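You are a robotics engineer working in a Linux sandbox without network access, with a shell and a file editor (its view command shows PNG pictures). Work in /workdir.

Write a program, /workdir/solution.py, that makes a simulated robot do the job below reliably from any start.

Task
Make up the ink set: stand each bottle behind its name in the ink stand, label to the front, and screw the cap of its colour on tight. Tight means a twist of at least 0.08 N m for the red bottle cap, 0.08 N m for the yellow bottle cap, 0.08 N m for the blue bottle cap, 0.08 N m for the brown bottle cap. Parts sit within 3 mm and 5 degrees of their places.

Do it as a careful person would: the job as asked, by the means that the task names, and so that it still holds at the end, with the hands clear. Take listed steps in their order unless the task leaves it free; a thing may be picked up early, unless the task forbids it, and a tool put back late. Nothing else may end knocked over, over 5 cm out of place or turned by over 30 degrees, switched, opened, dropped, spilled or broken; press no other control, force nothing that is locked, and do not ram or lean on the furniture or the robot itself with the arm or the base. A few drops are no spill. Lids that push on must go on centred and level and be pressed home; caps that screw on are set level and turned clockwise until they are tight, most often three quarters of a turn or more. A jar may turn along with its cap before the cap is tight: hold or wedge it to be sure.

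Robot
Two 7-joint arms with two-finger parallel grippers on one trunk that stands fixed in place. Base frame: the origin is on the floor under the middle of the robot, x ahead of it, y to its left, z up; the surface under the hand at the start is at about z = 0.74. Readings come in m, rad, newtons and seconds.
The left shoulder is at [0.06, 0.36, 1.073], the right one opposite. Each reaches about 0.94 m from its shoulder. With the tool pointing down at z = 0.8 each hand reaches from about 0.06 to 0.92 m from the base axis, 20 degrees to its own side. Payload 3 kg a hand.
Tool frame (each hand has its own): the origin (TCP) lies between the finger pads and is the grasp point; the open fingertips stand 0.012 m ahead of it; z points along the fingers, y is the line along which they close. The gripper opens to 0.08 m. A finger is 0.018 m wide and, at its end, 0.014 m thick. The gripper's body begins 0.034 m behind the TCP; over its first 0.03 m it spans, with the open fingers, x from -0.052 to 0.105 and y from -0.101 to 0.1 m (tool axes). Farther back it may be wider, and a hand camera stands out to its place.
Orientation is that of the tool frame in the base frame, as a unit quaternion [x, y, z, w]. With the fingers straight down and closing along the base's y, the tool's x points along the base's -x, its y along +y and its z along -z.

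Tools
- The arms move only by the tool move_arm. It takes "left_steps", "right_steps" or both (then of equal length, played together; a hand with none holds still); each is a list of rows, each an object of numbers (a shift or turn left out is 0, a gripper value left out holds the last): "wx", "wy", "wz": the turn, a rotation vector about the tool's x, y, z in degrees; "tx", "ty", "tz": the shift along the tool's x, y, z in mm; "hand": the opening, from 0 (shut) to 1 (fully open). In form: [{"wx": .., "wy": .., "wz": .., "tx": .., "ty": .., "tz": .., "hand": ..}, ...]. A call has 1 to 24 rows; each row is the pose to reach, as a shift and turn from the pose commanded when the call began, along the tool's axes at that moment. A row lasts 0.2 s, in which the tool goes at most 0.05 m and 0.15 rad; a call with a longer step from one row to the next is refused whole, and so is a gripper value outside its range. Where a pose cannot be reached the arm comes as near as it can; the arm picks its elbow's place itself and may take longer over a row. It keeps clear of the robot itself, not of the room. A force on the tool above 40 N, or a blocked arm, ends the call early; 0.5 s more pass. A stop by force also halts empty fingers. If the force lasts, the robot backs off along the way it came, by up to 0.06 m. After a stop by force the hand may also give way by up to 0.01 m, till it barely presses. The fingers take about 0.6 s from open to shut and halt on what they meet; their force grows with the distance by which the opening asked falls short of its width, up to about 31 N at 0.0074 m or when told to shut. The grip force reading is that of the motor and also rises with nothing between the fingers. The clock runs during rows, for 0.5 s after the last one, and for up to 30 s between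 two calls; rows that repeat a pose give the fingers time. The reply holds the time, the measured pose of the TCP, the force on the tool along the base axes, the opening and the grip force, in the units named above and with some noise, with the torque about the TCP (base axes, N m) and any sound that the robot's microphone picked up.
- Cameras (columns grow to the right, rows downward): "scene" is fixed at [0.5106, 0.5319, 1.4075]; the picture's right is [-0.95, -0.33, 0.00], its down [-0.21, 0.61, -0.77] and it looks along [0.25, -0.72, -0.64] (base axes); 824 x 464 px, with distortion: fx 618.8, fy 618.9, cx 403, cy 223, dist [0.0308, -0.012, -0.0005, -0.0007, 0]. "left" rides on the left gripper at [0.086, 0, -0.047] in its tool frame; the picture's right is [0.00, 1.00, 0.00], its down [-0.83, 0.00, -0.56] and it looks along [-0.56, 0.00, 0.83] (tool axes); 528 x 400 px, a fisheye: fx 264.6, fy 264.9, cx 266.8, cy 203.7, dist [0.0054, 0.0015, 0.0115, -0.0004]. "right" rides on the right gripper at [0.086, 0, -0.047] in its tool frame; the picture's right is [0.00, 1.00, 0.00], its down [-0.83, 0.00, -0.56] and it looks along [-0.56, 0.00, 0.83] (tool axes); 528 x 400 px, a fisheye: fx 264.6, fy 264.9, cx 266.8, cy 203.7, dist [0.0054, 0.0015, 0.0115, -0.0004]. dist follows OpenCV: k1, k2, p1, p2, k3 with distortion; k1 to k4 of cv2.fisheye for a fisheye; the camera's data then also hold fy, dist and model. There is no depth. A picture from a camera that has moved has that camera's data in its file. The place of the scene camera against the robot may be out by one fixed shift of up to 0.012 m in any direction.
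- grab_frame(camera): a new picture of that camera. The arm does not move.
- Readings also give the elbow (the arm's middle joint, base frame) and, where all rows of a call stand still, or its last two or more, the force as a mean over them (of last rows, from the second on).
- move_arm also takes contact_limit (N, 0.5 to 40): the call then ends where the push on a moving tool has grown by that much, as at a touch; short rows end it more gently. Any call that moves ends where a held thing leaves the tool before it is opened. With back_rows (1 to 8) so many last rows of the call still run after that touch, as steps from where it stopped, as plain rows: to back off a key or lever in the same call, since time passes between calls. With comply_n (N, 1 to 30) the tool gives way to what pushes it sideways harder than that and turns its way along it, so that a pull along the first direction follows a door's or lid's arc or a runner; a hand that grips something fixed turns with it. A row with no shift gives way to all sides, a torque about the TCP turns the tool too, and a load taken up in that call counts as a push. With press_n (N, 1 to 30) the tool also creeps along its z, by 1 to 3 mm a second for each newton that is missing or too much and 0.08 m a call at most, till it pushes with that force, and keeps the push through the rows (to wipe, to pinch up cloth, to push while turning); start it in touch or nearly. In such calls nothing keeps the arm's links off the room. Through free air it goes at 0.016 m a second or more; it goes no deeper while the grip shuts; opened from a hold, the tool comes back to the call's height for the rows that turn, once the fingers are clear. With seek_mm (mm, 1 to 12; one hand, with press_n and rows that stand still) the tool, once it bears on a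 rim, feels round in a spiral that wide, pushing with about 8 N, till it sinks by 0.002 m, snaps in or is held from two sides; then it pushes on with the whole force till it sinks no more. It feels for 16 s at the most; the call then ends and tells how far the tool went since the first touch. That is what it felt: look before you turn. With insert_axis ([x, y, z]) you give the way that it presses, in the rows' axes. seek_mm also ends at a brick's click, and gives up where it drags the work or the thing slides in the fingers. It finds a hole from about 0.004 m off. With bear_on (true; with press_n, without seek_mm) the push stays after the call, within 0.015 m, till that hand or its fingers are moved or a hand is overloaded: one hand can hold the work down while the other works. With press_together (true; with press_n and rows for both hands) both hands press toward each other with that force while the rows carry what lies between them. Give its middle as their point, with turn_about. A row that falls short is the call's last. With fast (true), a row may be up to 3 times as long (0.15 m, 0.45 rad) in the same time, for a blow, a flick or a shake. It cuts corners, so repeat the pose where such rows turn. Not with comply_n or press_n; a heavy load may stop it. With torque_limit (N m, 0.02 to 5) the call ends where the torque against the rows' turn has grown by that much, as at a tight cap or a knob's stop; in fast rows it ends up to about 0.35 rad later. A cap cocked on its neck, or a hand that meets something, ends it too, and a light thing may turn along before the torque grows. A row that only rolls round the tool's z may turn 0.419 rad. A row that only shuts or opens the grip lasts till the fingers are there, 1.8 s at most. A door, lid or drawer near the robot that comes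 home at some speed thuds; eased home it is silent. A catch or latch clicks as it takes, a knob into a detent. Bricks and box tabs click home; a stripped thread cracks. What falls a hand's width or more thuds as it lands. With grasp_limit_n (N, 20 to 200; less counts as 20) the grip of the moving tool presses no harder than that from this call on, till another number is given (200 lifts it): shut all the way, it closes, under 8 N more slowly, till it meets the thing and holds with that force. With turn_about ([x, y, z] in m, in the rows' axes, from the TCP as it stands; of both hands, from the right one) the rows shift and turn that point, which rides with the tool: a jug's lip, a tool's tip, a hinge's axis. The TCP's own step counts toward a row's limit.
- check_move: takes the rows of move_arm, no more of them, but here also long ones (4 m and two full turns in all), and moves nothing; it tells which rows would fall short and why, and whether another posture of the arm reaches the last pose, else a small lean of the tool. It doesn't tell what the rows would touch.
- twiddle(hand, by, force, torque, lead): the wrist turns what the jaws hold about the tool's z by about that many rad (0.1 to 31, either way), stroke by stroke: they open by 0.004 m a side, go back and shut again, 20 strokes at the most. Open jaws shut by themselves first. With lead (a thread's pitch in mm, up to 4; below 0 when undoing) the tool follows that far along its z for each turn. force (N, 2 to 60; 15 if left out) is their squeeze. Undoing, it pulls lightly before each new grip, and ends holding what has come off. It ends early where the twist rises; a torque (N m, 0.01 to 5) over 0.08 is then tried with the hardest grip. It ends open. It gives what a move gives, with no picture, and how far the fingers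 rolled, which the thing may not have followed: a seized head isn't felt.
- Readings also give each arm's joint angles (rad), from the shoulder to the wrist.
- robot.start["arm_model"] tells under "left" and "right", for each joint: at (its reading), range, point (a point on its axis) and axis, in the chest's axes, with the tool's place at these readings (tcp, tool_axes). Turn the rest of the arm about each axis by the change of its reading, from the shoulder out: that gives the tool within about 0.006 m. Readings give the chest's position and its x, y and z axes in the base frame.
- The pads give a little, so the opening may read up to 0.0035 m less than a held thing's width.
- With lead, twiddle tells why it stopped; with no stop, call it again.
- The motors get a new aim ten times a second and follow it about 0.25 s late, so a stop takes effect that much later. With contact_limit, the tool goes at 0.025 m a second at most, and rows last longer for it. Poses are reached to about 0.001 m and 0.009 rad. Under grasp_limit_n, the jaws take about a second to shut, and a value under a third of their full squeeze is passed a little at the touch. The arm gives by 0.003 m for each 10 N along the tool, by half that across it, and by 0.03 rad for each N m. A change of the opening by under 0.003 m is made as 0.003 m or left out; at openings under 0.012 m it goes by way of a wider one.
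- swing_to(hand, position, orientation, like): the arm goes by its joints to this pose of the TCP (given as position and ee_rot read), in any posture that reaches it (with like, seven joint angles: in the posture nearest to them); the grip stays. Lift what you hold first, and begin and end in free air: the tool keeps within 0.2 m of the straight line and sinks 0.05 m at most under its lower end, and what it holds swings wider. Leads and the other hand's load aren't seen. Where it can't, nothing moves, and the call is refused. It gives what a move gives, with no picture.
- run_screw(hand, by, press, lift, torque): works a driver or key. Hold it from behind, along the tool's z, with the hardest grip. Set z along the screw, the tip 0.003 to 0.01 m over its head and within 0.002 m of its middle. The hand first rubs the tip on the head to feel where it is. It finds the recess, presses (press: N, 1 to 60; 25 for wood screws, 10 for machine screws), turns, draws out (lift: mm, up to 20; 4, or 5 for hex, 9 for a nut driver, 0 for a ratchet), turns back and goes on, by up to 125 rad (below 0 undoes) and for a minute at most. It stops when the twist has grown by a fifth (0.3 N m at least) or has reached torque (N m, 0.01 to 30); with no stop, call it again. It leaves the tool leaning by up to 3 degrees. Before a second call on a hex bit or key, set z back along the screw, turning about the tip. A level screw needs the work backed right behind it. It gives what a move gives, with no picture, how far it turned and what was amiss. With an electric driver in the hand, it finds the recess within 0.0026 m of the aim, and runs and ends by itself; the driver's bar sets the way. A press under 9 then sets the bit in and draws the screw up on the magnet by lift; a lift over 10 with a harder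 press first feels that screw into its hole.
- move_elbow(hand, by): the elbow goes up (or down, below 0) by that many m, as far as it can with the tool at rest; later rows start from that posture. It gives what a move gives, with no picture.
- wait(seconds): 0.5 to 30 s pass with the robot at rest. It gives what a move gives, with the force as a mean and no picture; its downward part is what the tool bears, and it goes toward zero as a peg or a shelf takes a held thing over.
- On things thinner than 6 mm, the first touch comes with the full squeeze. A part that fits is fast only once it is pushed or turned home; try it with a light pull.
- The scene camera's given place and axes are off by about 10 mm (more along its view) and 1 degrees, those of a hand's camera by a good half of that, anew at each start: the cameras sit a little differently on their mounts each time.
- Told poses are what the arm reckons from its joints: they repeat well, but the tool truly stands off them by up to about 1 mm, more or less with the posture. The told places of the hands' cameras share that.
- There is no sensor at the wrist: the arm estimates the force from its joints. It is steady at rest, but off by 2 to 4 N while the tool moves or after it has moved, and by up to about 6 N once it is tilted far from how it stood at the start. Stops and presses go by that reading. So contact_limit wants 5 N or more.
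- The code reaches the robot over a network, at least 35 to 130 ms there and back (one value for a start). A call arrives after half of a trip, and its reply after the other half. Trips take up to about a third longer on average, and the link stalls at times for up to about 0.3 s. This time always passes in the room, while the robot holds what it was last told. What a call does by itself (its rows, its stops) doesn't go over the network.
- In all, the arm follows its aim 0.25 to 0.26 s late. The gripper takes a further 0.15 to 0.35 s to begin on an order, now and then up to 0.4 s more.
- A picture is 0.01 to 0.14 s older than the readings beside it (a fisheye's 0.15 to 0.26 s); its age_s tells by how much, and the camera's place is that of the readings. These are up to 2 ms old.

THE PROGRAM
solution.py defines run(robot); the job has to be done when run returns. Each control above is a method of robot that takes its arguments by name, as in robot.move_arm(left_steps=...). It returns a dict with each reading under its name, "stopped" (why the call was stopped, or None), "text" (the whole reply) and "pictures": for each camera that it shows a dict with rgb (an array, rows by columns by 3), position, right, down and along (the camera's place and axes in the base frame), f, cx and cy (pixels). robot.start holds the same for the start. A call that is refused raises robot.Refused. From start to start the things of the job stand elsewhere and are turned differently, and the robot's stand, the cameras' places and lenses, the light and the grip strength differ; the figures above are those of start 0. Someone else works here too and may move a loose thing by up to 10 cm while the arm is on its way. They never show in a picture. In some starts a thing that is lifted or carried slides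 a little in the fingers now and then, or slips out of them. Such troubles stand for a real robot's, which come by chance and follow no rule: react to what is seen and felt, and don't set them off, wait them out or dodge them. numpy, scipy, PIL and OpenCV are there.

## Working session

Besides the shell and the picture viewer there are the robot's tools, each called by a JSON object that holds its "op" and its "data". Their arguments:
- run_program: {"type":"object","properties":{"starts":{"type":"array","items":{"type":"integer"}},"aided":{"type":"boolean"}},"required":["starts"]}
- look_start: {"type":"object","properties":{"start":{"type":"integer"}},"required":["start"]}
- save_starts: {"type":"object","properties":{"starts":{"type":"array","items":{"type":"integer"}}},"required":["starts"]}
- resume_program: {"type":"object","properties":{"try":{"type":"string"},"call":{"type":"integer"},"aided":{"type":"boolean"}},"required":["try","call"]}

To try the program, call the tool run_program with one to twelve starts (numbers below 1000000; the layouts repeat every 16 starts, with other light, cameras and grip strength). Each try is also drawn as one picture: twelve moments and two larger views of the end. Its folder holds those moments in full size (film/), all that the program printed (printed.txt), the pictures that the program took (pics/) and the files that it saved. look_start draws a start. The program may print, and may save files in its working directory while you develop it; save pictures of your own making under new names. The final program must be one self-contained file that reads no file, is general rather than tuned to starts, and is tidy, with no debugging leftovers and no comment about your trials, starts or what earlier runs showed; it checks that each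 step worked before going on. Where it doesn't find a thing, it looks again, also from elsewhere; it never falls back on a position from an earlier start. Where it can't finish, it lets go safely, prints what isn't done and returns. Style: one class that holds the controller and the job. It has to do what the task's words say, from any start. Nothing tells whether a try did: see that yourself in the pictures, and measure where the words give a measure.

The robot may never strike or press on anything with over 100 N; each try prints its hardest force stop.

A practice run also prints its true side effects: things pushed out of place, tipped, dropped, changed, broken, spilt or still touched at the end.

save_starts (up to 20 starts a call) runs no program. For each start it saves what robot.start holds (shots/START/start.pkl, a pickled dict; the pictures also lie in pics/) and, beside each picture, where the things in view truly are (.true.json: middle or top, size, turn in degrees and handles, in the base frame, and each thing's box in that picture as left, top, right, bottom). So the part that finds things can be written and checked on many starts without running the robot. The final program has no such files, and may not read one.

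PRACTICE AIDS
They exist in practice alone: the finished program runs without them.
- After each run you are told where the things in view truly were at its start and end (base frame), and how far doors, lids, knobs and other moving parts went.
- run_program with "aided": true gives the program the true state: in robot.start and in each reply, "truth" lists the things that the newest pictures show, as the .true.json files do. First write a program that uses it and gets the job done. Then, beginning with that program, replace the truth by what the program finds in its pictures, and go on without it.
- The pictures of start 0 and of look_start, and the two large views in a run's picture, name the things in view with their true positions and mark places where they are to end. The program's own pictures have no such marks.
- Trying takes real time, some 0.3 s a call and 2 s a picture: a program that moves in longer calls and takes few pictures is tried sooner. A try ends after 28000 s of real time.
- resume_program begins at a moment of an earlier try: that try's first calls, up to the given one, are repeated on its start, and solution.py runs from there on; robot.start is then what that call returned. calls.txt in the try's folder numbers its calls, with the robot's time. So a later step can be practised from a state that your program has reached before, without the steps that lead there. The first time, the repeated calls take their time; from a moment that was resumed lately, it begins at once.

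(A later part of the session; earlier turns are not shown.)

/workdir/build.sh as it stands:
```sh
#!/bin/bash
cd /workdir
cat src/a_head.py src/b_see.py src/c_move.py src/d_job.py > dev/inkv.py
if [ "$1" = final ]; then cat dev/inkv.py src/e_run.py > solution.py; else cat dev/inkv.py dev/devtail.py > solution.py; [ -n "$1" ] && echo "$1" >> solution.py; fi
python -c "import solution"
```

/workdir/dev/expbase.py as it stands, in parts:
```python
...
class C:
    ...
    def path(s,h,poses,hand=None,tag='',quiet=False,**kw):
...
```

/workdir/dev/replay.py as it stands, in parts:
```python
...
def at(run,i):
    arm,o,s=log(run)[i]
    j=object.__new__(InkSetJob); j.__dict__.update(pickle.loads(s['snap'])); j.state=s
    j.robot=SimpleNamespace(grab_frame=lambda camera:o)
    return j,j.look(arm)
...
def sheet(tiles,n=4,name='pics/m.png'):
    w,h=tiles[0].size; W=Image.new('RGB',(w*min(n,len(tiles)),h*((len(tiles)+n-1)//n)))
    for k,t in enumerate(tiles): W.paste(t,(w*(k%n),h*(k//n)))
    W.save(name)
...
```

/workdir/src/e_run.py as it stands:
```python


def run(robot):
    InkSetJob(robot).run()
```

View /workdir/pics/m.png

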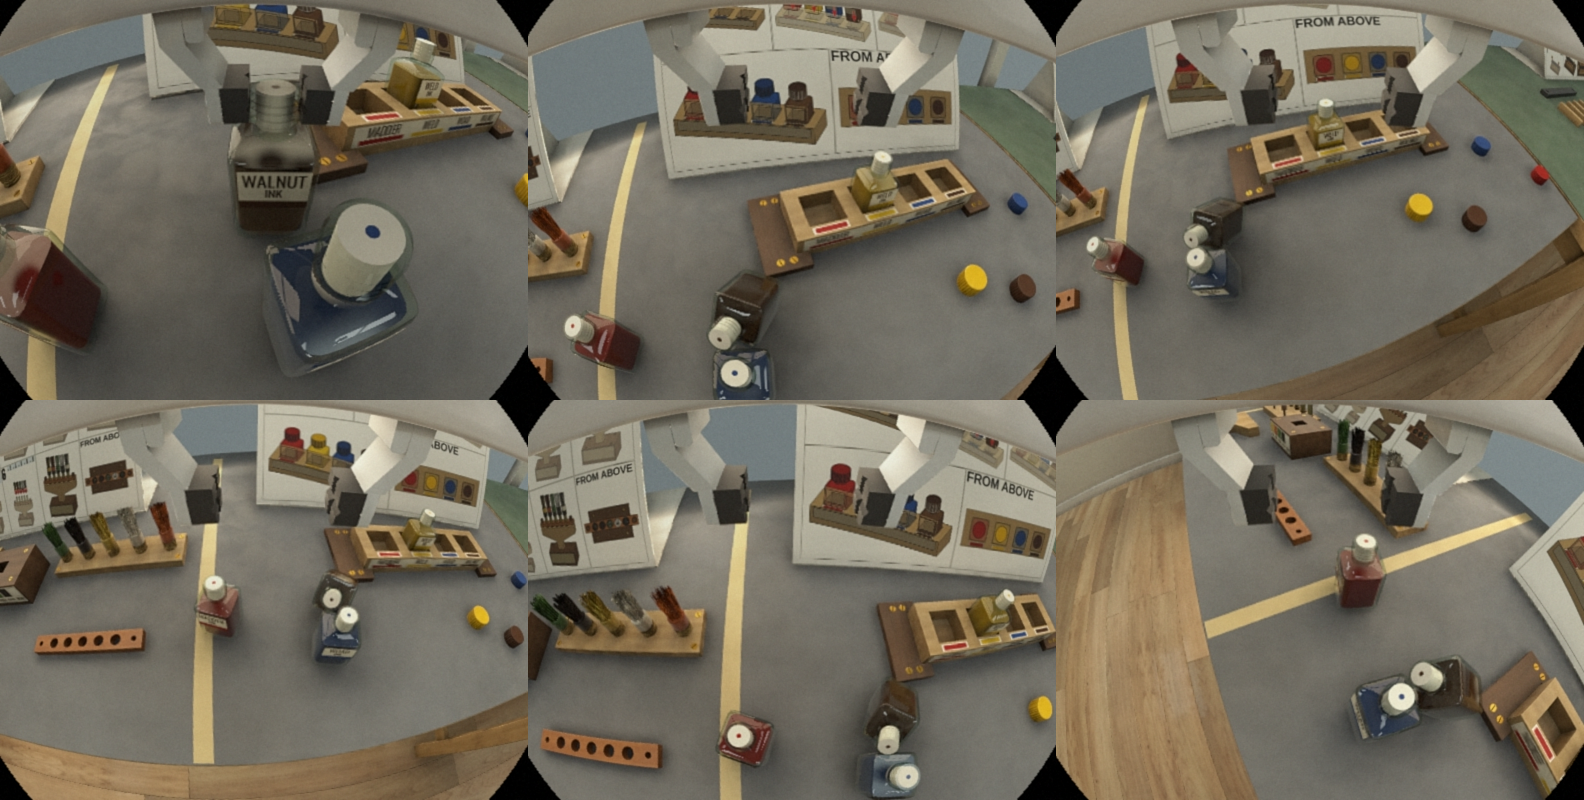

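```bash
cd /workdir && grep -E "TWISTS|CAP_LIFT|PLAN_STROKES" runs/021_start94/trace.txt | cut -c1-260; for r in runs/0*_start*; do grep -H "DROPPED" $r/trace.txt 2>/dev/null | cut -c1-130; done | tail -60
```

```text
 254.5   PLAN_STROKES yellow cap = (right,[779.5 -44.2 821.5  80.    0.    0. ],[779.5 -44.2 820.5 -40.    0.    0. ]) 
 259.7   CAP_LIFT right yellow cap = 0.0051 
 345.0   TWISTS [-0.1, 0.1, -0.11, 0.0, -0.02, 0.1, 0.14, 0.14]
 346.8   CAP_LIFT right yellow cap = -0.0003 
 376.5   PLAN_STROKES blue cap = (right,[779.1 -95.4 821.5  80.    0.    0. ],[779.1 -95.4 820.5 -40.    0.    0. ]) 
 381.4   CAP_LIFT right blue cap = 0.0060 
 479.5   TWISTS [-0.01, -0.01, 0.01, 0.0, -0.09, 0.11, 0.15, 0.18, 0.02]
 481.2   CAP_LIFT right blue cap = 0.0003 
 511.3   PLAN_STROKES red cap = (right,[779.8   8.4 822.6  90.    8.    0. ],[779.8   8.4 821.6 -30.    8.    0. ]) 
 516.1   CAP_LIFT right red cap = 0.0055 
 709.1   TWISTS [0.0, -0.05, 0.0, -0.02, 0.0, 0.01, -0.03, 0.08, 0.07, 0.09, 0.03, 0.04, 0.1, 0.02, -0.03, -0.21, 0.0, 0.12, 0.04, -0.07, 0.13]
 710.8   CAP_LIFT right red cap = -0.0001 
 710.8   PLAN_STROKES red cap = (right,[779.7   8.6 822.6  90.    8.    0. ],[779.7   8.6 821.6 -30.    8.    0. ]) 
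 714.2   CAP_LIFT right red cap = 0.0001 
 838.1   TWISTS [0.02, 0.02, -0.1, 0.03, -0.14, 0.17, 0.19, 0.04, 0.07, 0.07, -0.1, 0.11, 0.21, 0.07, 0.2]
 839.8   CAP_LIFT right red cap = -0.0002 
 866.3   PLAN_STROKES brown cap = (right,[ 779.1 -147.4  821.5   80.     0.     0. ],[ 779.1 -147.4  820.5  -40.     0.     0. ]) 
 871.1   CAP_LIFT right brown cap = 0.0051 
1031.0   TWISTS [-0.01, 0.01, -0.01, -0.01, -0.01, 0.08, 0.44, 0.06, 0.08, 0.2, 0.08, 0.11, 0.11, -0.07, 0.1, 0.19, 0.24]
1032.7   CAP_LIFT right brown cap = 0.0003 
runs/014_start23/trace.txt: 113.3  DROPPED blue bottle [721.7 121.  847.7 -42.7  21.    0. ] 0.0
runs/015_start24/trace.txt: 208.3  DROPPED yellow cap [780.5 105.6 842.8 -20.2  -0.1   0. ] 0.0
runs/015_start24/trace.txt: 232.4  DROPPED brown cap [746.9 -15.1 843.9  29.8   8.    0. ] 0.0
runs/015_start24/trace.txt: 250.1  DROPPED blue cap [780.6  54.5 844.6  29.7  15.    0. ] 0.0
runs/015_start24/trace.txt: 278.5  DROPPED red cap [727.5  -0.4 843.8 -30.1   8.    0. ] 0.0
runs/015_start25/trace.txt: 251.7  DROPPED yellow cap [730.4   5.6 842.6  29.7  -0.2   0. ] 0.0
runs/015_start25/trace.txt: 269.3  DROPPED brown cap [ 649.6 -103.4  843.    24.8    0.     0. ] 0.0
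runs/015_start25/trace.txt: 290.4  DROPPED red cap [731.8  57.3 841.1  29.7  -0.2   0. ] 0.0
runs/015_start25/trace.txt: 307.9  DROPPED blue cap [ 707.5 -177.1  843.6   18.2   -0.     0. ] 0.0
runs/015_start26/trace.txt: 206.7  DROPPED yellow cap [ 711.1 -114.   895.    22.     8.     0. ] 0.0
runs/015_start26/trace.txt: 237.5  DROPPED red cap [780.2  58.8 843.  -20.    0.1   0. ] 0.0
runs/015_start26/trace.txt: 263.5  DROPPED blue cap [ 764.9 -169.1  894.9   14.2    0.     0. ] 0.0
runs/015_start27/trace.txt: 203.0  DROPPED yellow cap [751.1  89.3 844.  -20.    0.1   0. ] 0.0
runs/016_start50/trace.txt: 168.7  DROPPED brown bottle [670.3 167.7 822.4  86.3  15.    0. ] 0.0131
runs/016_start50/trace.txt: 229.5  DROPPED brown bottle [673.  152.8 847.9  86.3  15.    0. ] 0.0
runs/016_start56/trace.txt:  96.7  DROPPED yellow bottle [619.9  34.9 825.1   0.8   0.    0. ] 0.0
runs/016_start58/trace.txt: 128.4  DROPPED blue bottle [664.5 112.2 848.1  86.6  15.    0. ] 0.0
runs/017_start63/trace.txt: 152.5  DROPPED brown bottle [758.  216.1 824.1 -25.7  15.    0. ] 0.0
runs/017_start92/trace.txt: 138.4  DROPPED yellow bottle [758.9  49.3 824.6 -29.7  27.    0. ] 0.0
runs/018_start77/trace.txt: 130.1  DROPPED blue bottle [631.6 183.6 853.1 -10.    8.    0. ] 0.0
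runs/019_start140/trace.txt: 200.7  DROPPED blue bottle [775.2  53.5 856.5 -19.7  38.9   0. ] 0.0
runs/019_start80/trace.txt: 172.1  DROPPED yellow bottle [ 699.   -17.1  826.2 -137.5   -0.     0. ] 0.0
runs/019_start80/trace.txt: 192.8  DROPPED brown bottle [769.3 118.9 826.3  28.    0.    0. ] 0.0
runs/021_start91/trace.txt: 147.2  DROPPED brown bottle [720.3 201.7 854.8 -15.8   8.    0. ] 0.0
```

```bash
cd /workdir && ./build.sh
```

```text
(no output)
```

{"op": "run_program", "data": {"starts": [200,201,202,203,204,205,206,207,208,209,210,211]}}

```text
start 200: the program ran to its end; ended at 942 s after 544 calls; force stops 0; side effects: none; picture: runs/022_start200/film.png
truly, at the start (base frame, m): madder ink bottle middle [0.601, 0.28, 0.775], turned -64.0 degrees; weld ink bottle middle [0.619, 0.035, 0.775], turned -90.0 degrees; woad ink bottle middle [0.707, 0.153, 0.775], turned -158.0 degrees; walnut ink bottle middle [0.678, 0.302, 0.775], turned -113.0 degrees; red bottle cap middle [0.674, -0.158, 0.748], turned -79.0 degrees; yellow bottle cap middle [0.697, 0.017, 0.748], turned 152.0 degrees; blue bottle cap middle [0.817, -0.133, 0.748], turned -107.0 degrees; brown bottle cap middle [0.645, -0.066, 0.748], turned -60.0 degrees; pine brush head middle [0.8, 0.428, 0.786], turned -90.0 degrees; ink stand middle [0.78, 0.08, 0.754], turned -90.0 degrees; hemp brush head middle [0.8, 0.469, 0.786], turned -90.0 degrees; mould divider middle [0.74, -0.515, 0.75], turned -87.0 degrees; flax brush head middle [0.8, 0.51, 0.786], turned -90.0 degrees; brush yoke middle [0.67, 0.52, 0.745], turned -87.0 degrees; ink set leaflet middle [0.973, 0.09, 0.873], turned -95.0 degrees; heather brush head middle [0.8, 0.551, 0.786],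 turned -90.0 degrees
truly, at the end (base frame, m): madder ink bottle middle [0.78, 0.158, 0.783], turned -92.0 degrees; weld ink bottle middle [0.78, 0.106, 0.783], turned -92.0 degrees; woad ink bottle middle [0.78, 0.054, 0.783], turned -92.0 degrees; walnut ink bottle middle [0.78, 0.002, 0.783], turned -92.0 degrees; red bottle cap middle [0.78, 0.158, 0.813], turned -61.0 degrees; yellow bottle cap middle [0.78, 0.106, 0.813], turned 131.0 degrees; blue bottle cap middle [0.78, 0.054, 0.813], turned -99.0 degrees; brown bottle cap middle [0.78, 0.002, 0.813], turned -62.0 degrees; grooved cheek middle [0.61, -0.585, 0.75], turned -90.0 degrees; brush yoke middle [0.67, 0.52, 0.745], turned -87.0 degrees; grooved cheek middle [0.658, -0.585, 0.75], turned 90.0 degrees; mould divider middle [0.74, -0.515, 0.75], turned -87.0 degrees; mould divider middle [0.74, -0.562, 0.75], turned -92.0 degrees; hemp brush head middle [0.8, 0.469, 0.786], turned -90.0 degrees; flax brush head middle [0.8, 0.51, 0.786], turned -90.0 degrees; pine brush head middle [0.8, 0.428, 0.786], turned -90.0 degrees
{'SLID ': 0, 'TRUE SLIDE': 0, 'DROPPED': 0, 'NO ROUTE': 0, 'NOT SEEN': 0, 'PICK = False': 0, 'LOOK_FROM': 6, 'LOWER': 8} The ink set is made up.

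start 201: the program ran to its end; ended at 941 s after 506 calls; force stops 0; side effects: none; picture: runs/022_start201/film.png
truly, at the start (base frame, m): madder ink bottle middle [0.739, 0.264, 0.775], turned 104.0 degrees; weld ink bottle middle [0.594, 0.07, 0.775], turned -171.0 degrees; woad ink bottle middle [0.586, 0.157, 0.775], turned -71.0 degrees; walnut ink bottle middle [0.729, 0.184, 0.775], turned -138.0 degrees; red bottle cap middle [0.54, -0.23, 0.748], turned -81.0 degrees; yellow bottle cap middle [0.622, -0.065, 0.748], turned 94.0 degrees; blue bottle cap middle [0.691, -0.272, 0.748], turned -46.0 degrees; brown bottle cap middle [0.57, -0.108, 0.748], turned -76.0 degrees; pine brush head middle [0.75, 0.328, 0.786], turned -90.0 degrees; hemp brush head middle [0.75, 0.369, 0.786], turned -90.0 degrees; brush yoke middle [0.62, 0.42, 0.745], turned -87.0 degrees; flax brush head middle [0.75, 0.41, 0.786], turned -90.0 degrees; heather brush head middle [0.75, 0.451, 0.786], turned -90.0 degrees; ink stand middle [0.73, -0.02, 0.754], turned -90.0 degrees; rush brush head middle [0.75, 0.492, 0.786], turned -90.0 degrees
truly, at the end (base frame, m): madder ink bottle middle [0.73, 0.058, 0.783], turned -90.0 degrees; weld ink bottle middle [0.73, 0.006, 0.783], turned -91.0 degrees; woad ink bottle middle [0.73, -0.046, 0.783], turned -92.0 degrees; walnut ink bottle middle [0.73, -0.098, 0.783], turned -92.0 degrees; red bottle cap middle [0.73, 0.058, 0.813], turned -72.0 degrees; yellow bottle cap middle [0.73, 0.006, 0.813], turned 103.0 degrees; blue bottle cap middle [0.73, -0.046, 0.813], turned -28.0 degrees; brown bottle cap middle [0.73, -0.098, 0.813], turned -88.0 degrees; brush yoke middle [0.62, 0.42, 0.745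], turned -87.0 degrees; rush brush head middle [0.75, 0.492, 0.786], turned -90.0 degrees; heather brush head middle [0.75, 0.451, 0.786], turned -90.0 degrees; grooved cheek middle [0.56, -0.685, 0.75], turned -90.0 degrees; flax brush head middle [0.75, 0.41, 0.786], turned -90.0 degrees; hemp brush head middle [0.75, 0.369, 0.786], turned -90.0 degrees; grooved cheek middle [0.608, -0.685, 0.75], turned 90.0 degrees; mould divider middle [0.69, -0.615, 0.75], turned -87.0 degrees
{'SLID ': 1, 'TRUE SLIDE': 0, 'DROPPED': 1, 'NO ROUTE': 0, 'NOT SEEN': 0, 'PICK = False': 1, 'LOOK_FROM': 24, 'LOWER': 12} The ink set is made up.

start 202: the program ran to its end; ended at 741 s after 421 calls; force stops 0; side effects: none; picture: runs/022_start202/film.png
truly, at the start (base frame, m): madder ink bottle middle [0.735, 0.281, 0.775], turned -71.0 degrees; weld ink bottle middle [0.674, -0.01, 0.775], turned -103.0 degrees; woad ink bottle middle [0.65, 0.148, 0.775], turned 40.0 degrees; walnut ink bottle middle [0.82, 0.231, 0.775], turned -90.0 degrees; red bottle cap middle [0.6, -0.161, 0.748], turned -115.0 degrees; yellow bottle cap middle [0.692, -0.146, 0.748], turned 71.0 degrees; blue bottle cap middle [0.752, -0.259, 0.748], turned -95.0 degrees; brown bottle cap middle [0.644, -0.218, 0.748], turned -64.0 degrees; brush yoke middle [0.67, 0.42, 0.745], turned -87.0 degrees; pine brush head middle [0.8, 0.328, 0.786], turned -90.0 degrees; ink stand middle [0.78, -0.02, 0.754], turned -90.0 degrees; hemp brush head middle [0.8, 0.369, 0.786], turned -90.0 degrees; flax brush head middle [0.8, 0.41, 0.786], turned -90.0 degrees; heather brush head middle [0.8, 0.451, 0.786], turned -90.0 degrees; ink set leaflet middle [0.971, -0.071, 0.873],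 turned -85.0 degrees; rush brush head middle [0.8, 0.492, 0.786], turned -90.0 degrees
truly, at the end (base frame, m): madder ink bottle middle [0.78, 0.058, 0.783], turned -92.0 degrees; weld ink bottle middle [0.78, 0.006, 0.783], turned -92.0 degrees; woad ink bottle middle [0.78, -0.046, 0.783], turned -92.0 degrees; walnut ink bottle middle [0.78, -0.098, 0.783], turned -92.0 degrees; red bottle cap middle [0.78, 0.058, 0.813], turned -97.0 degrees; yellow bottle cap middle [0.78, 0.006, 0.813], turned 79.0 degrees; blue bottle cap middle [0.78, -0.046, 0.813], turned -87.0 degrees; brown bottle cap middle [0.78, -0.098, 0.813], turned -56.0 degrees; brush yoke middle [0.67, 0.42, 0.745], turned -87.0 degrees; grooved cheek middle [0.61, -0.685, 0.75], turned -90.0 degrees; grooved cheek middle [0.658, -0.685, 0.75], turned 90.0 degrees; rush brush head middle [0.8, 0.492, 0.786], turned -90.0 degrees; heather brush head middle [0.8, 0.451, 0.786], turned -90.0 degrees; flax brush head middle [0.8, 0.41, 0.786], turned -90.0 degrees; mould divider middle [0.74, -0.615, 0.75], turned -87.0 degrees; hemp brush head middle [0.8, 0.369, 0.786], turned -90.0 degrees
{'SLID ': 0, 'TRUE SLIDE': 0, 'DROPPED': 0, 'NO ROUTE': 0, 'NOT SEEN': 0, 'PICK = False': 0, 'LOOK_FROM': 4, 'LOWER': 13} The ink set is made up.

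start 203: the program ran to its end; ended at 1386 s after 857 calls; force stops 0; side effects: none; picture: runs/022_start203/film.png
truly, at the start (base frame, m): madder ink bottle middle [0.692, 0.36, 0.775], turned -110.0 degrees; weld ink bottle middle [0.7, 0.142, 0.775], turned 102.0 degrees; woad ink bottle middle [0.66, 0.254, 0.775], turned -92.0 degrees; walnut ink bottle middle [0.724, 0.25, 0.775], turned -108.0 degrees; red bottle cap middle [0.64, -0.197, 0.748], turned -86.0 degrees; yellow bottle cap middle [0.665, 0.038, 0.748], turned -65.0 degrees; blue bottle cap middle [0.721, -0.121, 0.748], turned -122.0 degrees; brown bottle cap middle [0.627, -0.022, 0.748], turned -94.0 degrees; pine brush head middle [0.8, 0.428, 0.786], turned -90.0 degrees; hemp brush head middle [0.8, 0.469, 0.786], turned -90.0 degrees; brush yoke middle [0.67, 0.52, 0.745], turned -87.0 degrees; flax brush head middle [0.8, 0.51, 0.786], turned -90.0 degrees; heather brush head middle [0.8, 0.551, 0.786], turned -90.0 degrees; ink stand middle [0.78, 0.08, 0.754], turned -90.0 degrees; rush brush head middle [0.8, 0.592, 0.786], turned -90.0 degrees
truly, at the end (base frame, m): madder ink bottle middle [0.78, 0.158, 0.783], turned -92.0 degrees; weld ink bottle middle [0.78, 0.106, 0.783], turned -91.0 degrees; woad ink bottle middle [0.78, 0.054, 0.783], turned -92.0 degrees; walnut ink bottle middle [0.78, 0.002, 0.783], turned -92.0 degrees; red bottle cap middle [0.78, 0.158, 0.813], turned -60.0 degrees; yellow bottle cap middle [0.78, 0.106, 0.813], turned -67.0 degrees; blue bottle cap middle [0.78, 0.054, 0.813], turned -114.0 degrees; brown bottle cap middle [0.78, 0.002, 0.813], turned -97.0 degrees; grooved cheek middle [0.61, -0.585, 0.75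], turned -90.0 degrees; brush yoke middle [0.67, 0.52, 0.745], turned -87.0 degrees; grooved cheek middle [0.658, -0.585, 0.75], turned 90.0 degrees; mould divider middle [0.74, -0.515, 0.75], turned -87.0 degrees; mould divider middle [0.74, -0.562, 0.75], turned -92.0 degrees; hemp brush head middle [0.8, 0.469, 0.786], turned -90.0 degrees; flax brush head middle [0.8, 0.51, 0.786], turned -90.0 degrees; pine brush head middle [0.8, 0.428, 0.786], turned -90.0 degrees
{'SLID ': 2, 'TRUE SLIDE': 0, 'DROPPED': 0, 'NO ROUTE': 0, 'NOT SEEN': 0, 'PICK = False': 0, 'LOOK_FROM': 6, 'LOWER': 9} The ink set is made up.

start 204: the program ran to its end; ended at 1285 s after 893 calls; force stops 0; side effects: none; picture: runs/022_start204/film.png
truly, at the start (base frame, m): madder ink bottle middle [0.72, 0.285, 0.775], turned -82.0 degrees; weld ink bottle middle [0.784, 0.037, 0.775], turned 145.0 degrees; woad ink bottle middle [0.706, 0.166, 0.775], turned 29.0 degrees; walnut ink bottle middle [0.82, 0.186, 0.775], turned -58.0 degrees; red bottle cap middle [0.698, -0.221, 0.748], turned -116.0 degrees; yellow bottle cap middle [0.825, -0.144, 0.748], turned -105.0 degrees; blue bottle cap middle [0.702, -0.061, 0.748], turned -105.0 degrees; brown bottle cap middle [0.809, -0.09, 0.748], turned -110.0 degrees; brush yoke middle [0.77, 0.47, 0.745], turned -87.0 degrees; pine brush head middle [0.9, 0.378, 0.786], turned -90.0 degrees; hemp brush head middle [0.9, 0.419, 0.786], turned -90.0 degrees; flax brush head middle [0.9, 0.46, 0.786], turned -90.0 degrees; heather brush head middle [0.9, 0.501, 0.786], turned -90.0 degrees; ink stand middle [0.88, 0.03, 0.754], turned -90.0 degrees; rush brush head middle [0.9, 0.542, 0.786], turned -90.0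 degrees
truly, at the end (base frame, m): madder ink bottle middle [0.88, 0.108, 0.783], turned -92.0 degrees; weld ink bottle middle [0.88, 0.056, 0.783], turned -92.0 degrees; woad ink bottle middle [0.88, 0.004, 0.783], turned -91.0 degrees; walnut ink bottle middle [0.88, -0.048, 0.783], turned -92.0 degrees; red bottle cap middle [0.88, 0.108, 0.813], turned -96.0 degrees; yellow bottle cap middle [0.88, 0.056, 0.813], turned -107.0 degrees; blue bottle cap middle [0.88, 0.004, 0.813], turned -107.0 degrees; brown bottle cap middle [0.88, -0.048, 0.813], turned -72.0 degrees; grooved cheek middle [0.71, -0.635, 0.75], turned -90.0 degrees; brush yoke middle [0.77, 0.47, 0.745], turned -87.0 degrees; grooved cheek middle [0.758, -0.635, 0.75], turned 90.0 degrees
{'SLID ': 0, 'TRUE SLIDE': 0, 'DROPPED': 0, 'NO ROUTE': 0, 'NOT SEEN': 0, 'PICK = False': 1, 'LOOK_FROM': 2, 'LOWER': 13} The ink set is made up.

start 205: the program ran to its end; ended at 950 s after 548 calls; force stops 0; side effects: none; picture: runs/022_start205/film.png
truly, at the start (base frame, m): madder ink bottle middle [0.605, 0.345, 0.775], turned 37.0 degrees; weld ink bottle middle [0.55, 0.034, 0.775], turned -122.0 degrees; woad ink bottle middle [0.631, 0.199, 0.775], turned -122.0 degrees; walnut ink bottle middle [0.734, 0.272, 0.775], turned -107.0 degrees; red bottle cap middle [0.629, -0.177, 0.748], turned -53.0 degrees; yellow bottle cap middle [0.627, 0.054, 0.748], turned 144.0 degrees; blue bottle cap middle [0.659, -0.037, 0.748], turned -118.0 degrees; brown bottle cap middle [0.561, -0.094, 0.748], turned -116.0 degrees; pine brush head middle [0.75, 0.428, 0.786], turned -90.0 degrees; hemp brush head middle [0.75, 0.469, 0.786], turned -90.0 degrees; brush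 yoke middle [0.62, 0.52, 0.745], turned -87.0 degrees; flax brush head middle [0.75, 0.51, 0.786], turned -90.0 degrees; heather brush head middle [0.75, 0.551, 0.786], turned -90.0 degrees; ink stand middle [0.73, 0.08, 0.754], turned -90.0 degrees; rush brush head middle [0.75, 0.592, 0.786], turned -90.0 degrees; ink set leaflet middle [0.9, 0.046, 0.873], turned -94.0 degrees
truly, at the end (base frame, m): madder ink bottle middle [0.73, 0.159, 0.783], turned -92.0 degrees; weld ink bottle middle [0.73, 0.107, 0.783], turned -92.0 degrees; woad ink bottle middle [0.73, 0.055, 0.783], turned -91.0 degrees; walnut ink bottle middle [0.73, 0.003, 0.783], turned -91.0 degrees; red bottle cap middle [0.73, 0.159, 0.813], turned -35.0 degrees; yellow bottle cap middle [0.73, 0.107, 0.813], turned 142.0 degrees; blue bottle cap middle [0.73, 0.055, 0.813], turned -109.0 degrees; brown bottle cap middle [0.73, 0.003, 0.813], turned -117.0 degrees; grooved cheek middle [0.56, -0.585, 0.75], turned -90.0 degrees; brush yoke middle [0.62, 0.52, 0.745], turned -87.0 degrees; grooved cheek middle [0.608, -0.585, 0.75], turned 90.0 degrees; mould divider middle [0.69, -0.515, 0.75], turned -87.0 degrees; hemp brush head middle [0.75, 0.469, 0.786], turned -90.0 degrees; flax brush head middle [0.75, 0.51, 0.786], turned -90.0 degrees; mould divider middle [0.69, -0.562, 0.75], turned -92.0 degrees; pine brush head middle [0.75, 0.428, 0.786], turned -90.0 degrees
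{'SLID ': 0, 'TRUE SLIDE': 0, 'DROPPED': 0, 'NO ROUTE': 0, 'NOT SEEN': 0, 'PICK = False': 1, 'LOOK_FROM': 3, 'LOWER': 9} The ink set is made up.

start 206: the program ran to its end; ended at 715 s after 395 calls; force stops 0; side effects: none; picture: runs/022_start206/film.png
truly, at the start (base frame, m): madder ink bottle middle [0.653, 0.148, 0.775], turned -67.0 degrees; weld ink bottle middle [0.667, -0.013, 0.775], turned -16.0 degrees; woad ink bottle middle [0.711, 0.051, 0.775], turned -68.0 degrees; walnut ink bottle middle [0.751, 0.16, 0.775], turned -98.0 degrees; red bottle cap middle [0.621, -0.232, 0.748], turned 45.0 degrees; yellow bottle cap middle [0.709, -0.091, 0.748], turned -24.0 degrees; blue bottle cap middle [0.65, -0.161, 0.748], turned 116.0 degrees; brown bottle cap middle [0.702, -0.299, 0.748], turned -114.0 degrees; pine brush head middle [0.8, 0.278, 0.786], turned -90.0 degrees; brush yoke middle [0.67, 0.37, 0.745], turned -87.0 degrees; hemp brush head middle [0.8, 0.319, 0.786], turned -90.0 degrees; flax brush head middle [0.8, 0.36, 0.786], turned -90.0 degrees; heather brush head middle [0.8, 0.401, 0.786], turned -90.0 degrees; ink stand middle [0.78, -0.07, 0.754], turned -90.0 degrees; rush brush head middle [0.8, 0.442, 0.786], turned -90.0 degrees
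truly, at the end (base frame, m): madder ink bottle middle [0.78, 0.008, 0.783], turned -92.0 degrees; weld ink bottle middle [0.78, -0.044, 0.783], turned -91.0 degrees; woad ink bottle middle [0.78, -0.096, 0.783], turned -92.0 degrees; walnut ink bottle middle [0.78, -0.148, 0.783], turned -92.0 degrees; red bottle cap middle [0.78, 0.008, 0.813], turned 59.0 degrees; yellow bottle cap middle [0.78, -0.044, 0.813], turned -6.0 degrees; blue bottle cap middle [0.78, -0.096, 0.813], turned 115.0 degrees; brown bottle cap middle [0.78, -0.148, 0.813], turned -110.0 degrees; brush yoke middle [0.67, 0.37, 0.745], turned -87.0 degrees; rush brush head middle [0.8, 0.442, 0.786], turned -90.0 degrees; heather brush head middle [0.8, 0.401, 0.786], turned -90.0 degrees; grooved cheek middle [0.61, -0.735, 0.75], turned -90.0 degrees; flax brush head middle [0.8, 0.36, 0.786], turned -90.0 degrees; grooved cheek middle [0.658, -0.735, 0.75], turned 90.0 degrees; mould divider middle [0.74, -0.665, 0.75], turned -87.0 degrees; hemp brush head middle [0.8, 0.319, 0.786], turned -90.0 degrees
{'SLID ': 2, 'TRUE SLIDE': 0, 'DROPPED': 0, 'NO ROUTE': 0, 'NOT SEEN': 0, 'PICK = False': 0, 'LOOK_FROM': 2, 'LOWER': 9} The ink set is made up.

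start 207: the program ran to its end; ended at 877 s after 496 calls; force stops 0; side effects: none; picture: runs/022_start207/film.png
truly, at the start (base frame, m): madder ink bottle middle [0.702, 0.283, 0.775], turned -79.0 degrees; weld ink bottle middle [0.668, -0.007, 0.775], turned -117.0 degrees; woad ink bottle middle [0.693, 0.125, 0.775], turned -90.0 degrees; walnut ink bottle middle [0.758, 0.214, 0.775], turned -85.0 degrees; red bottle cap middle [0.598, -0.081, 0.748], turned -87.0 degrees; yellow bottle cap middle [0.603, -0.014, 0.748], turned 152.0 degrees; blue bottle cap middle [0.714, -0.09, 0.748], turned -50.0 degrees; brown bottle cap middle [0.737, -0.175, 0.748], turned -125.0 degrees; pine brush head middle [0.8, 0.378, 0.786], turned -90.0 degrees; hemp brush head middle [0.8, 0.419, 0.786], turned -90.0 degrees; brush yoke middle [0.67, 0.47, 0.745], turned -87.0 degrees; flax brush head middle [0.8, 0.46, 0.786], turned -90.0 degrees; heather brush head middle [0.8, 0.501, 0.786], turned -90.0 degrees; ink stand middle [0.78, 0.03, 0.754], turned -90.0 degrees; rush brush head middle [0.8, 0.542, 0.786], turned -90.0 degrees; ink set leaflet middle [0.95, 0.141, 0.873], turned -87.0 degrees
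truly, at the end (base frame, m): madder ink bottle middle [0.743, 0.167, 0.77], turned -90.0 degrees; weld ink bottle middle [0.78, 0.056, 0.783], turned -92.0 degrees; woad ink bottle middle [0.78, 0.005, 0.783], turned -91.0 degrees; walnut ink bottle middle [0.78, -0.048, 0.783], turned -92.0 degrees; red bottle cap middle [0.598, -0.081, 0.748], turned -87.0 degrees; yellow bottle cap middle [0.78, 0.056, 0.813], turned 158.0 degrees; blue bottle cap middle [0.78, 0.005, 0.813], turned -32.0 degrees; brown bottle cap middle [0.78, -0.048, 0.813], turned -130.0 degrees; brush yoke middle [0.67, 0.47, 0.745], turned -87.0 degrees; grooved cheek middle [0.61, -0.635, 0.75], turned -90.0 degrees; grooved cheek middle [0.658, -0.635, 0.75], turned 90.0 degrees; mould divider middle [0.74, -0.565, 0.75], turned -87.0 degrees; flax brush head middle [0.8, 0.46, 0.786], turned -90.0 degrees; heather brush head middle [0.8, 0.501, 0.786], turned -90.0 degrees; hemp brush head middle [0.8, 0.419, 0.786], turned -90.0 degrees; rush brush head middle [0.8, 0.542, 0.786], turned -90.0 degrees
{'SLID ': 0, 'TRUE SLIDE': 0, 'DROPPED': 2, 'NO ROUTE': 0, 'NOT SEEN': 0, 'PICK = False': 4, 'LOOK_FROM': 68, 'LOWER': 6} Not done: the red bottle is not in its pocket; the red cap is not screwed on tight

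start 208: the program ran to its end; ended at 889 s after 507 calls; force stops 0; side effects: none; picture: runs/022_start208/film.png
truly, at the start (base frame, m): madder ink bottle middle [0.744, 0.178, 0.775], turned -94.0 degrees; weld ink bottle middle [0.694, -0.018, 0.775], turned 112.0 degrees; woad ink bottle middle [0.675, 0.059, 0.775], turned -84.0 degrees; walnut ink bottle middle [0.821, 0.181, 0.775], turned 19.0 degrees; red bottle cap middle [0.698, -0.299, 0.748], turned -114.0 degrees; yellow bottle cap middle [0.702, -0.152, 0.748], turned 76.0 degrees; blue bottle cap middle [0.78, -0.23, 0.748], turned -58.0 degrees; brown bottle cap middle [0.753, -0.144, 0.748], turned -75.0 degrees; pine brush head middle [0.85, 0.278, 0.786], turned -90.0 degrees; hemp brush head middle [0.85, 0.319, 0.786], turned -90.0 degrees; brush yoke middle [0.72, 0.37, 0.745], turned -87.0 degrees; flax brush head middle [0.85, 0.36, 0.786], turned -90.0 degrees; heather brush head middle [0.85, 0.401, 0.786], turned -90.0 degrees; ink stand middle [0.83, -0.07, 0.754], turned -90.0 degrees; rush brush head middle [0.85, 0.442, 0.786], turned -90.0 degrees; ink set leaflet middle [1.017, 0.039, 0.873], turned -85.0 degrees
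truly, at the end (base frame, m): madder ink bottle middle [0.83, 0.009, 0.783], turned -92.0 degrees; weld ink bottle middle [0.83, -0.043, 0.783], turned -92.0 degrees; woad ink bottle middle [0.83, -0.095, 0.783], turned -92.0 degrees; walnut ink bottle middle [0.83, -0.148, 0.783], turned -92.0 degrees; red bottle cap middle [0.83, 0.009, 0.813], turned -98.0 degrees; yellow bottle cap middle [0.83, -0.043, 0.813], turned 74.0 degrees; blue bottle cap middle [0.83, -0.095, 0.813], turned -69.0 degrees; brown bottle cap middle [0.83, -0.148, 0.813], turned -57.0 degrees; brush yoke middle [0.72, 0.37, 0.745], turned -87.0 degrees; grooved cheek middle [0.66, -0.735, 0.75], turned -90.0 degrees; rush brush head middle [0.85, 0.442, 0.786], turned -90.0 degrees; heather brush head middle [0.85, 0.401, 0.786], turned -90.0 degrees; grooved cheek middle [0.708, -0.735, 0.75], turned 90.0 degrees
{'SLID ': 0, 'TRUE SLIDE': 0, 'DROPPED': 0, 'NO ROUTE': 0, 'NOT SEEN': 0, 'PICK = False': 0, 'LOOK_FROM': 6, 'LOWER': 10} The ink set is made up.

start 209: the program ran to its end; ended at 719 s after 404 calls; force stops 0; side effects: none; picture: runs/022_start209/film.png
truly, at the start (base frame, m): madder ink bottle middle [0.656, 0.204, 0.775], turned -70.0 degrees; weld ink bottle middle [0.659, 0.025, 0.775], turned -104.0 degrees; woad ink bottle middle [0.635, 0.12, 0.775], turned -73.0 degrees; walnut ink bottle middle [0.712, 0.109, 0.775], turned -77.0 degrees; red bottle cap middle [0.55, -0.241, 0.748], turned -66.0 degrees; yellow bottle cap middle [0.622, -0.162, 0.748], turned -98.0 degrees; blue bottle cap middle [0.709, -0.253, 0.748], turned -107.0 degrees; brown bottle cap middle [0.661, -0.208, 0.748], turned -91.0 degrees; pine brush head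 middle [0.75, 0.278, 0.786], turned -90.0 degrees; hemp brush head middle [0.75, 0.319, 0.786], turned -90.0 degrees; flax brush head middle [0.75, 0.36, 0.786], turned -90.0 degrees; heather brush head middle [0.75, 0.401, 0.786], turned -90.0 degrees; brush yoke middle [0.62, 0.37, 0.745], turned -87.0 degrees; rush brush head middle [0.75, 0.442, 0.786], turned -90.0 degrees; ink set leaflet middle [0.893, -0.029, 0.873], turned -94.0 degrees; ink stand middle [0.73, -0.07, 0.754], turned -90.0 degrees
truly, at the end (base frame, m): madder ink bottle middle [0.73, 0.008, 0.783], turned -92.0 degrees; weld ink bottle middle [0.73, -0.044, 0.783], turned -92.0 degrees; woad ink bottle middle [0.73, -0.096, 0.783], turned -92.0 degrees; walnut ink bottle middle [0.73, -0.148, 0.783], turned -92.0 degrees; red bottle cap middle [0.73, 0.008, 0.813], turned -48.0 degrees; yellow bottle cap middle [0.73, -0.044, 0.813], turned -90.0 degrees; blue bottle cap middle [0.73, -0.096, 0.813], turned -130.0 degrees; brown bottle cap middle [0.73, -0.148, 0.813], turned -82.0 degrees; brush yoke middle [0.62, 0.37, 0.745], turned -87.0 degrees; rush brush head middle [0.75, 0.442, 0.786], turned -90.0 degrees; heather brush head middle [0.75, 0.401, 0.786], turned -90.0 degrees; flax brush head middle [0.75, 0.36, 0.786], turned -90.0 degrees; hemp brush head middle [0.75, 0.319, 0.786], turned -90.0 degrees; grooved cheek middle [0.56, -0.735, 0.75], turned -90.0 degrees; mould divider middle [0.69, -0.665, 0.75], turned -87.0 degrees; grooved cheek middle [0.608, -0.735, 0.75], turned 90.0 degrees
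{'SLID ': 0, 'TRUE SLIDE': 0, 'DROPPED': 0, 'NO ROUTE': 0, 'NOT SEEN': 0, 'PICK = False': 0, 'LOOK_FROM': 3, 'LOWER': 10} The ink set is made up.

start 210: the program ran to its end; ended at 829 s after 487 calls; force stops 0; side effects: none; picture: runs/022_start210/film.png
truly, at the start (base frame, m): madder ink bottle middle [0.769, 0.318, 0.775], turned -75.0 degrees; weld ink bottle middle [0.738, 0.098, 0.775], turned 107.0 degrees; woad ink bottle middle [0.647, 0.09, 0.775], turned -112.0 degrees; walnut ink bottle middle [0.67, 0.167, 0.775], turned -23.0 degrees; red bottle cap middle [0.664, -0.126, 0.748], turned -110.0 degrees; yellow bottle cap middle [0.671, 0.001, 0.748], turned 108.0 degrees; blue bottle cap middle [0.822, -0.197, 0.748], turned -55.0 degrees; brown bottle cap middle [0.741, -0.054, 0.748], turned -122.0 degrees
truly, at the end (base frame, m): madder ink bottle middle [0.83, 0.108, 0.783], turned -92.0 degrees; weld ink bottle middle [0.83, 0.056, 0.783], turned -92.0 degrees; woad ink bottle middle [0.83, 0.004, 0.783], turned -92.0 degrees; walnut ink bottle middle [0.83, -0.048, 0.783], turned -92.0 degrees; red bottle cap middle [0.83, 0.108, 0.813], turned -92.0 degrees; yellow bottle cap middle [0.83, 0.056, 0.813], turned 117.0 degrees; blue bottle cap middle [0.83, 0.004, 0.813], turned -38.0 degrees; brown bottle cap middle [0.83, -0.048, 0.813], turned -114.0 degrees; grooved cheek middle [0.66, -0.635, 0.75], turned -90.0 degrees; brush yoke middle [0.72, 0.47, 0.745], turned -87.0 degrees; grooved cheek middle [0.708, -0.635, 0.75], turned 90.0 degrees; mould divider middle [0.79, -0.565, 0.75], turned -87.0 degrees; flax brush head middle [0.85, 0.46, 0.786], turned -90.0 degrees; heather brush head middle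 [0.85, 0.501, 0.786], turned -90.0 degrees; mould divider middle [0.79, -0.612, 0.75], turned -92.0 degrees; hemp brush head middle [0.85, 0.419, 0.786], turned -90.0 degrees
{'SLID ': 0, 'TRUE SLIDE': 0, 'DROPPED': 0, 'NO ROUTE': 0, 'NOT SEEN': 0, 'PICK = False': 0, 'LOOK_FROM': 7, 'LOWER': 10} The ink set is made up.

start 211: the program ran to its end; ended at 792 s after 441 calls; force stops 0; side effects: none; picture: runs/022_start211/film.png
truly, at the start (base frame, m): madder ink bottle middle [0.627, 0.294, 0.775], turned 61.0 degrees; weld ink bottle middle [0.664, 0.088, 0.775], turned -2.0 degrees; woad ink bottle middle [0.696, 0.241, 0.775], turned -74.0 degrees; walnut ink bottle middle [0.792, 0.208, 0.775], turned -83.0 degrees; red bottle cap middle [0.592, -0.136, 0.748], turned -122.0 degrees; yellow bottle cap middle [0.614, 0.032, 0.748], turned -63.0 degrees; blue bottle cap middle [0.621, -0.212, 0.748], turned 28.0 degrees; brown bottle cap middle [0.695, -0.067, 0.748], turned 133.0 degrees; brush yoke middle [0.67, 0.47, 0.745], turned -87.0 degrees; pine brush head middle [0.8, 0.378, 0.786], turned -90.0 degrees; hemp brush head middle [0.8, 0.419, 0.786], turned -90.0 degrees; flax brush head middle [0.8, 0.46, 0.786], turned -90.0 degrees; heather brush head middle [0.8, 0.501, 0.786], turned -90.0 degrees; ink stand middle [0.78, 0.03, 0.754], turned -90.0 degrees; rush brush head middle [0.8, 0.542, 0.786], turned -90.0 degrees
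truly, at the end (base frame, m): madder ink bottle middle [0.78, 0.108, 0.783], turned -92.0 degrees; weld ink bottle middle [0.78, 0.056, 0.783], turned -92.0 degrees; woad ink bottle middle [0.78, 0.004, 0.783], turned -92.0 degrees; walnut ink bottle middle [0.78, -0.048, 0.783], turned -92.0 degrees; red bottle cap middle [0.78, 0.108, 0.813], turned -101.0 degrees; yellow bottle cap middle [0.78, 0.056, 0.813], turned -51.0 degrees; blue bottle cap middle [0.78, 0.004, 0.813], turned 46.0 degrees; brown bottle cap middle [0.78, -0.048, 0.813], turned 130.0 degrees; brush yoke middle [0.67, 0.47, 0.745], turned -87.0 degrees; grooved cheek middle [0.61, -0.635, 0.75], turned -90.0 degrees; grooved cheek middle [0.658, -0.635, 0.75], turned 90.0 degrees; mould divider middle [0.74, -0.565, 0.75], turned -87.0 degrees; flax brush head middle [0.8, 0.46, 0.786], turned -90.0 degrees; heather brush head middle [0.8, 0.501, 0.786], turned -90.0 degrees; hemp brush head middle [0.8, 0.419, 0.786], turned -90.0 degrees; rush brush head middle [0.8, 0.542, 0.786], turned -90.0 degrees
{'SLID ': 2, 'TRUE SLIDE': 0, 'DROPPED': 1, 'NO ROUTE': 0, 'NOT SEEN': 0, 'PICK = False': 0, 'LOOK_FROM': 4, 'LOWER': 9} The ink set is made up.
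```

```bash
cd /workdir && grep -vE "LOOK_FROM|stand view" runs/022_start207/trace.txt | sed -n 12,75p | cut -c1-190; grep -h -B3 -A2 DROPPED runs/022_start201/trace.txt runs/022_start211/trace.txt | cut -c1-170
cat > /tmp/v.py <<'E'
import sys; sys.path.insert(0,'dev')
from replay import *
run=sys.argv[1]
tiles=[]
for i in map(int,sys.argv[2:]):
    j,v=at(run,i); tiles.append(Image.fromarray(v.rgb.astype(np.uint8)).rotate(180))
sheet(tiles,3)
E
```

```text
  66.6  NOTE view7 brown bottle [758.8 216.  740. ] -> [758.7 214.5 740. ] 5.0527
  76.7   NOTE view11 red bottle [702.4 283.2 740. ] -> [702.4 282.6 740. ] 11.2576
  76.7   NOTE view11 blue bottle [693.5 125.7 740. ] -> [693.5 125.7 740. ] 0.2963
  84.3   NOTE view13 yellow bottle [668.6  -6.1 740. ] -> [668.   -6.4 740. ] -27.1446
  84.3  PLAN (red bottle,yellow bottle,blue bottle,brown bottle) = plan(yellow bottle left home [668.   -6.4 808.5 -27.1   0.    0. ] -> [780.4  56.1 816.5   0.    0.    0. ]) cpu 0.2
  90.5   measure view15 yellow bottle fit([668.2  -6.6 740.1] h-27.5 tilt[ 0. -0.] n44 1.00)
  94.4   measure view16 yellow bottle fit([668.4  -6.7 739.8] h-27.5 tilt[ 0. -0.] n44 1.00)
  94.4  PICK = True 
  98.9  measure view17 yellow bottle fit([780.9  55.6 783.6] h-0.4 tilt[-0.2  0.4] n43 0.98)
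  98.9  measure view17 yellow bottle fit([779.6  55.6 783.4] h-0.4 tilt[1.3 0.3] n43 0.98)
 104.9  LOWER [780.5  56.  816.5   0.3   0.1   0. ] = 0.0001 
 108.6  RELEASE placed 0.0370 = None 
 108.6   measure view18 yellow bottle fit([780.7  56.2 747.9] h0.2 tilt[0. 0.] n44 1.00)
 108.6  CHECK_BOTTLE view18 yellow bottle = None 
 108.6  PLAN (red bottle,blue bottle,brown bottle) = plan(blue bottle left home [693.5 125.7 809.6  20.3   8.    0. ] -> [780.9   4.  817.6  20.    8.    0. ]) cpu 0.2
 112.1   NOTE view19 blue bottle [693.5 125.7 740. ] -> [705.5 200.9 740. ] 1.0303
 112.1  PICK = False 
 113.7  PLAN (red bottle,blue bottle,brown bottle) = plan(brown bottle left home [758.1 215.  810.4   4.3  15.    0. ] -> [780.9 -48.  818.4  -0.   15.    0. ]) cpu 0.1
 119.5   measure view21 brown bottle fit([758.5 214.5 740.1] h4.8 tilt[0. 0.] n17 1.00)
 123.6   measure view22 brown bottle None
 123.6   measure_best view22 brown bottle None
 125.0  PICK = False 
 126.4  NOTE view23 brown bottle None -> [758.6 214.4 740. ] None
 153.5  PLAN (red bottle,blue bottle) = plan(red bottle left home [702.5 282.2 809.6  -9.5   8.    0. ] -> [781.  108.  817.6 -20.    8.    0. ]) cpu 0.1
 160.3   measure view32 red bottle fit([702.4 282.9 740. ] h11.3 tilt[ 0. -0.] n44 1.00)
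 163.9   measure view33 red bottle fit([702.5 282.4 740. ] h11.2 tilt[ 0. -0.] n44 1.00)
 163.9  PICK = True 
 165.4  MOVE left False [702.4 282.9 821.6  -9.5   8.    0. ] err [-0.1 -0.2  1.7] [-0.1  0.1 -0.2] F [-0.3, -0.3, 3.2] Tz -0.08 op 0.0 stopped in row 3 (left hand): the held thing left the 
 165.4  DROPPED red bottle [702.3 282.7 823.3  -9.5   8.    0. ] 0.0
 168.1  NOTE view34 red bottle None -> [703.9 283.9 740. ] 8.0796
 195.1  PLAN (red bottle,blue bottle) = plan(blue bottle left home [706.5 201.6 809.6  21.    8.    0. ] -> [780.9   4.  817.6  20.    8.    0. ]) cpu 0.1
 201.1   measure view43 blue bottle fit([706.2 201.5 740.2] h0.9 tilt[0. 0.] n44 1.00)
 205.0   measure view44 blue bottle fit([705.9 201.2 740.3] h0.7 tilt[0. 0.] n44 1.00)
 205.0  PICK = True 
 210.7  measure view45 blue bottle fit([780.    3.7 783.3] h-0.3 tilt[ 0.2 -0.3] n44 1.00)
 210.7  measure view45 blue bottle fit([779.6   3.5 783.2] h-0.3 tilt[ 0.6 -0.1] n44 1.00)
 217.0   MOVE left False [781.7   4.1 814.   20.3   8.1   0. ] err [ 0.1 -0.1  3.6] [0.  0.2 0.2] F [-1.1, 0.3, 0.9] Tz 0.19 op 0.0185 stopped in row 19 (left hand): the force on the tool ch
 217.0  LOWER [781.7   4.1 817.   20.3   8.1   0. ] = 0.0006 
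 220.6  RELEASE placed 0.0370 = None 
 220.6   measure view46 blue bottle fit([781.4   4.2 748.2] h-0.2 tilt[0. 0.] n44 1.00)
 220.6  CHECK_BOTTLE view46 blue bottle = None 
 228.2   NOTE view48 brown bottle [758.5 215.  740. ] -> [758.4 214.5 740. ] 4.9955
 228.2  PLAN (red bottle,brown bottle) = plan(brown bottle left home [758.4 214.5 810.4 -25.   15.    0. ] -> [781.4 -47.9 818.4 -30.   15.    0. ]) cpu 0.1
 234.5   measure view50 brown bottle fit([758.3 214.5 740.2] h4.6 tilt[0. 0.] n44 1.00)
 238.4   measure view51 brown bottle fit([758.3 214.5 740. ] h4.5 tilt[ 0. -0.] n44 1.00)
 238.4  PICK = True 
 246.0  measure view52 brown bottle fit([781.6 -48.2 785.4] h0.6 tilt[-0.4  0.1] n43 0.98)
 246.0  measure view52 brown bottle fit([781.  -47.7 785.1] h0.8 tilt[ 0.6 -0.5] n44 1.00)
 253.2  LOWER [780.7 -48.5 818.6 -30.   14.9   0. ] = -0.0001 
 256.9  RELEASE placed 0.0370 = None 
 256.9   measure view53 brown bottle fit([781.1 -48.1 748.1] h0.1 tilt[ 0. -0.] n44 1.00)
 256.9  CHECK_BOTTLE view53 brown bottle = None 
 256.9  PLAN (red bottle) = plan(red bottle left home [704.3 283.9 809.6 -11.9   8.    0. ] -> [780.9 107.8 817.6 -20.    8.    0. ]) cpu 0.1
 264.0   measure view55 red bottle fit([704.2 284.1 740.1] h8.2 tilt[ 0. -0.] n44 1.00)
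 268.0   measure view56 red bottle fit([704.  284.4 740.2] h8.5 tilt[ 0. -0.] n44 1.00)
 268.0  PICK = True 
 271.7  MOVE left False [781.2 108.  854.2 -20.4   7.9   0. ] err [-25.9  60.4  -0.6] [0.1 0.3 3.3] F [0.6, 1.0, -0.2] Tz 0.08 op 0.0 stopped in row 9 (left hand): the held thing left the to
 271.7  DROPPED red bottle [755.3 168.4 853.6 -17.5   8.    0. ] 0.0
 358.8  PLAN (red bottle) = plan(red bottle left home [780.9 107.8 818.4 -30.   15.    0. ] -> [780.9 107.8 818.4 -30.   15.    0. ]) cpu 0.1
 370.8   measure view83 red bottle None
 370.8   measure_best view83 red bottle None
 370.8  PICK = False 
 457.7  PLAN (red bottle) = plan(red bottle left home [780.9 107.8 818.4 -30.   15.    0. ] -> [780.9 107.8 818.4 -30.   15.    0. ]) cpu 0.1
 469.7   measure view110 red bottle None
 219.8   measure view40 brown bottle fit([665.9 235.9 739.9] h-43.7 tilt[ 0. -0.] n44 1.00)
 219.8  PICK = True 
 223.8  MOVE left False [731.2 -97.8 854.1  19.8   8.1   0. ] err [-83.3 227.1  -0.8] [  0.2   0.3 -35.6] F [-0.1, 0.6, -0.8] Tz -0.14 op 0.0 stopped in row 8 (left hand)
 223.8  DROPPED brown bottle [647.9 129.3 853.3 -15.7   8.    0. ] 0.0
 226.5  NOTE view41 brown bottle None -> [653.1 162.7 740. ] -31.7081
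 226.5  PLAN (red bottle,brown bottle) = plan(brown bottle left home [653.1 162.7 809.6 -11.7   8.    0. ] -> [731.  -98.  817.6  19.9   8.    0. ]) cpu 0.1
--
 185.5   measure view31 red bottle fit([626.6 293.6 739.5] h150.8 tilt[-0. -0.] n44 1.00)
 185.5  PICK = True 
 190.1  MOVE left False [680.1 230.  825.9   9.9   0.2   0. ] err [-28.   33.8  -0.3] [  -0.2    0.4 -111.3] F [-0.1, -2.0, -1.6] Tz -0.08 op 0.0 stopped in row 15 (left 
 190.1  DROPPED red bottle [ 652.1  263.8  825.6 -101.3    0.1    0. ] 0.0
 192.7  NOTE view32 red bottle None -> [651.7 265.9 740. ] -137.0739
 192.7  PLAN (red bottle) = plan(red bottle left spot [ 651.7  265.9  808.5 -137.1    0.     0. ] -> [680.  230.2 808.5  -0.    0.    0. ]) cpu 0.4
```

```bash
cd /workdir && python /tmp/v.py 022_start207 22 57 58 && sed -i 's/sheet(tiles,3)/sheet(tiles,3)/' /tmp/v.py
```

```text
(no output)
```

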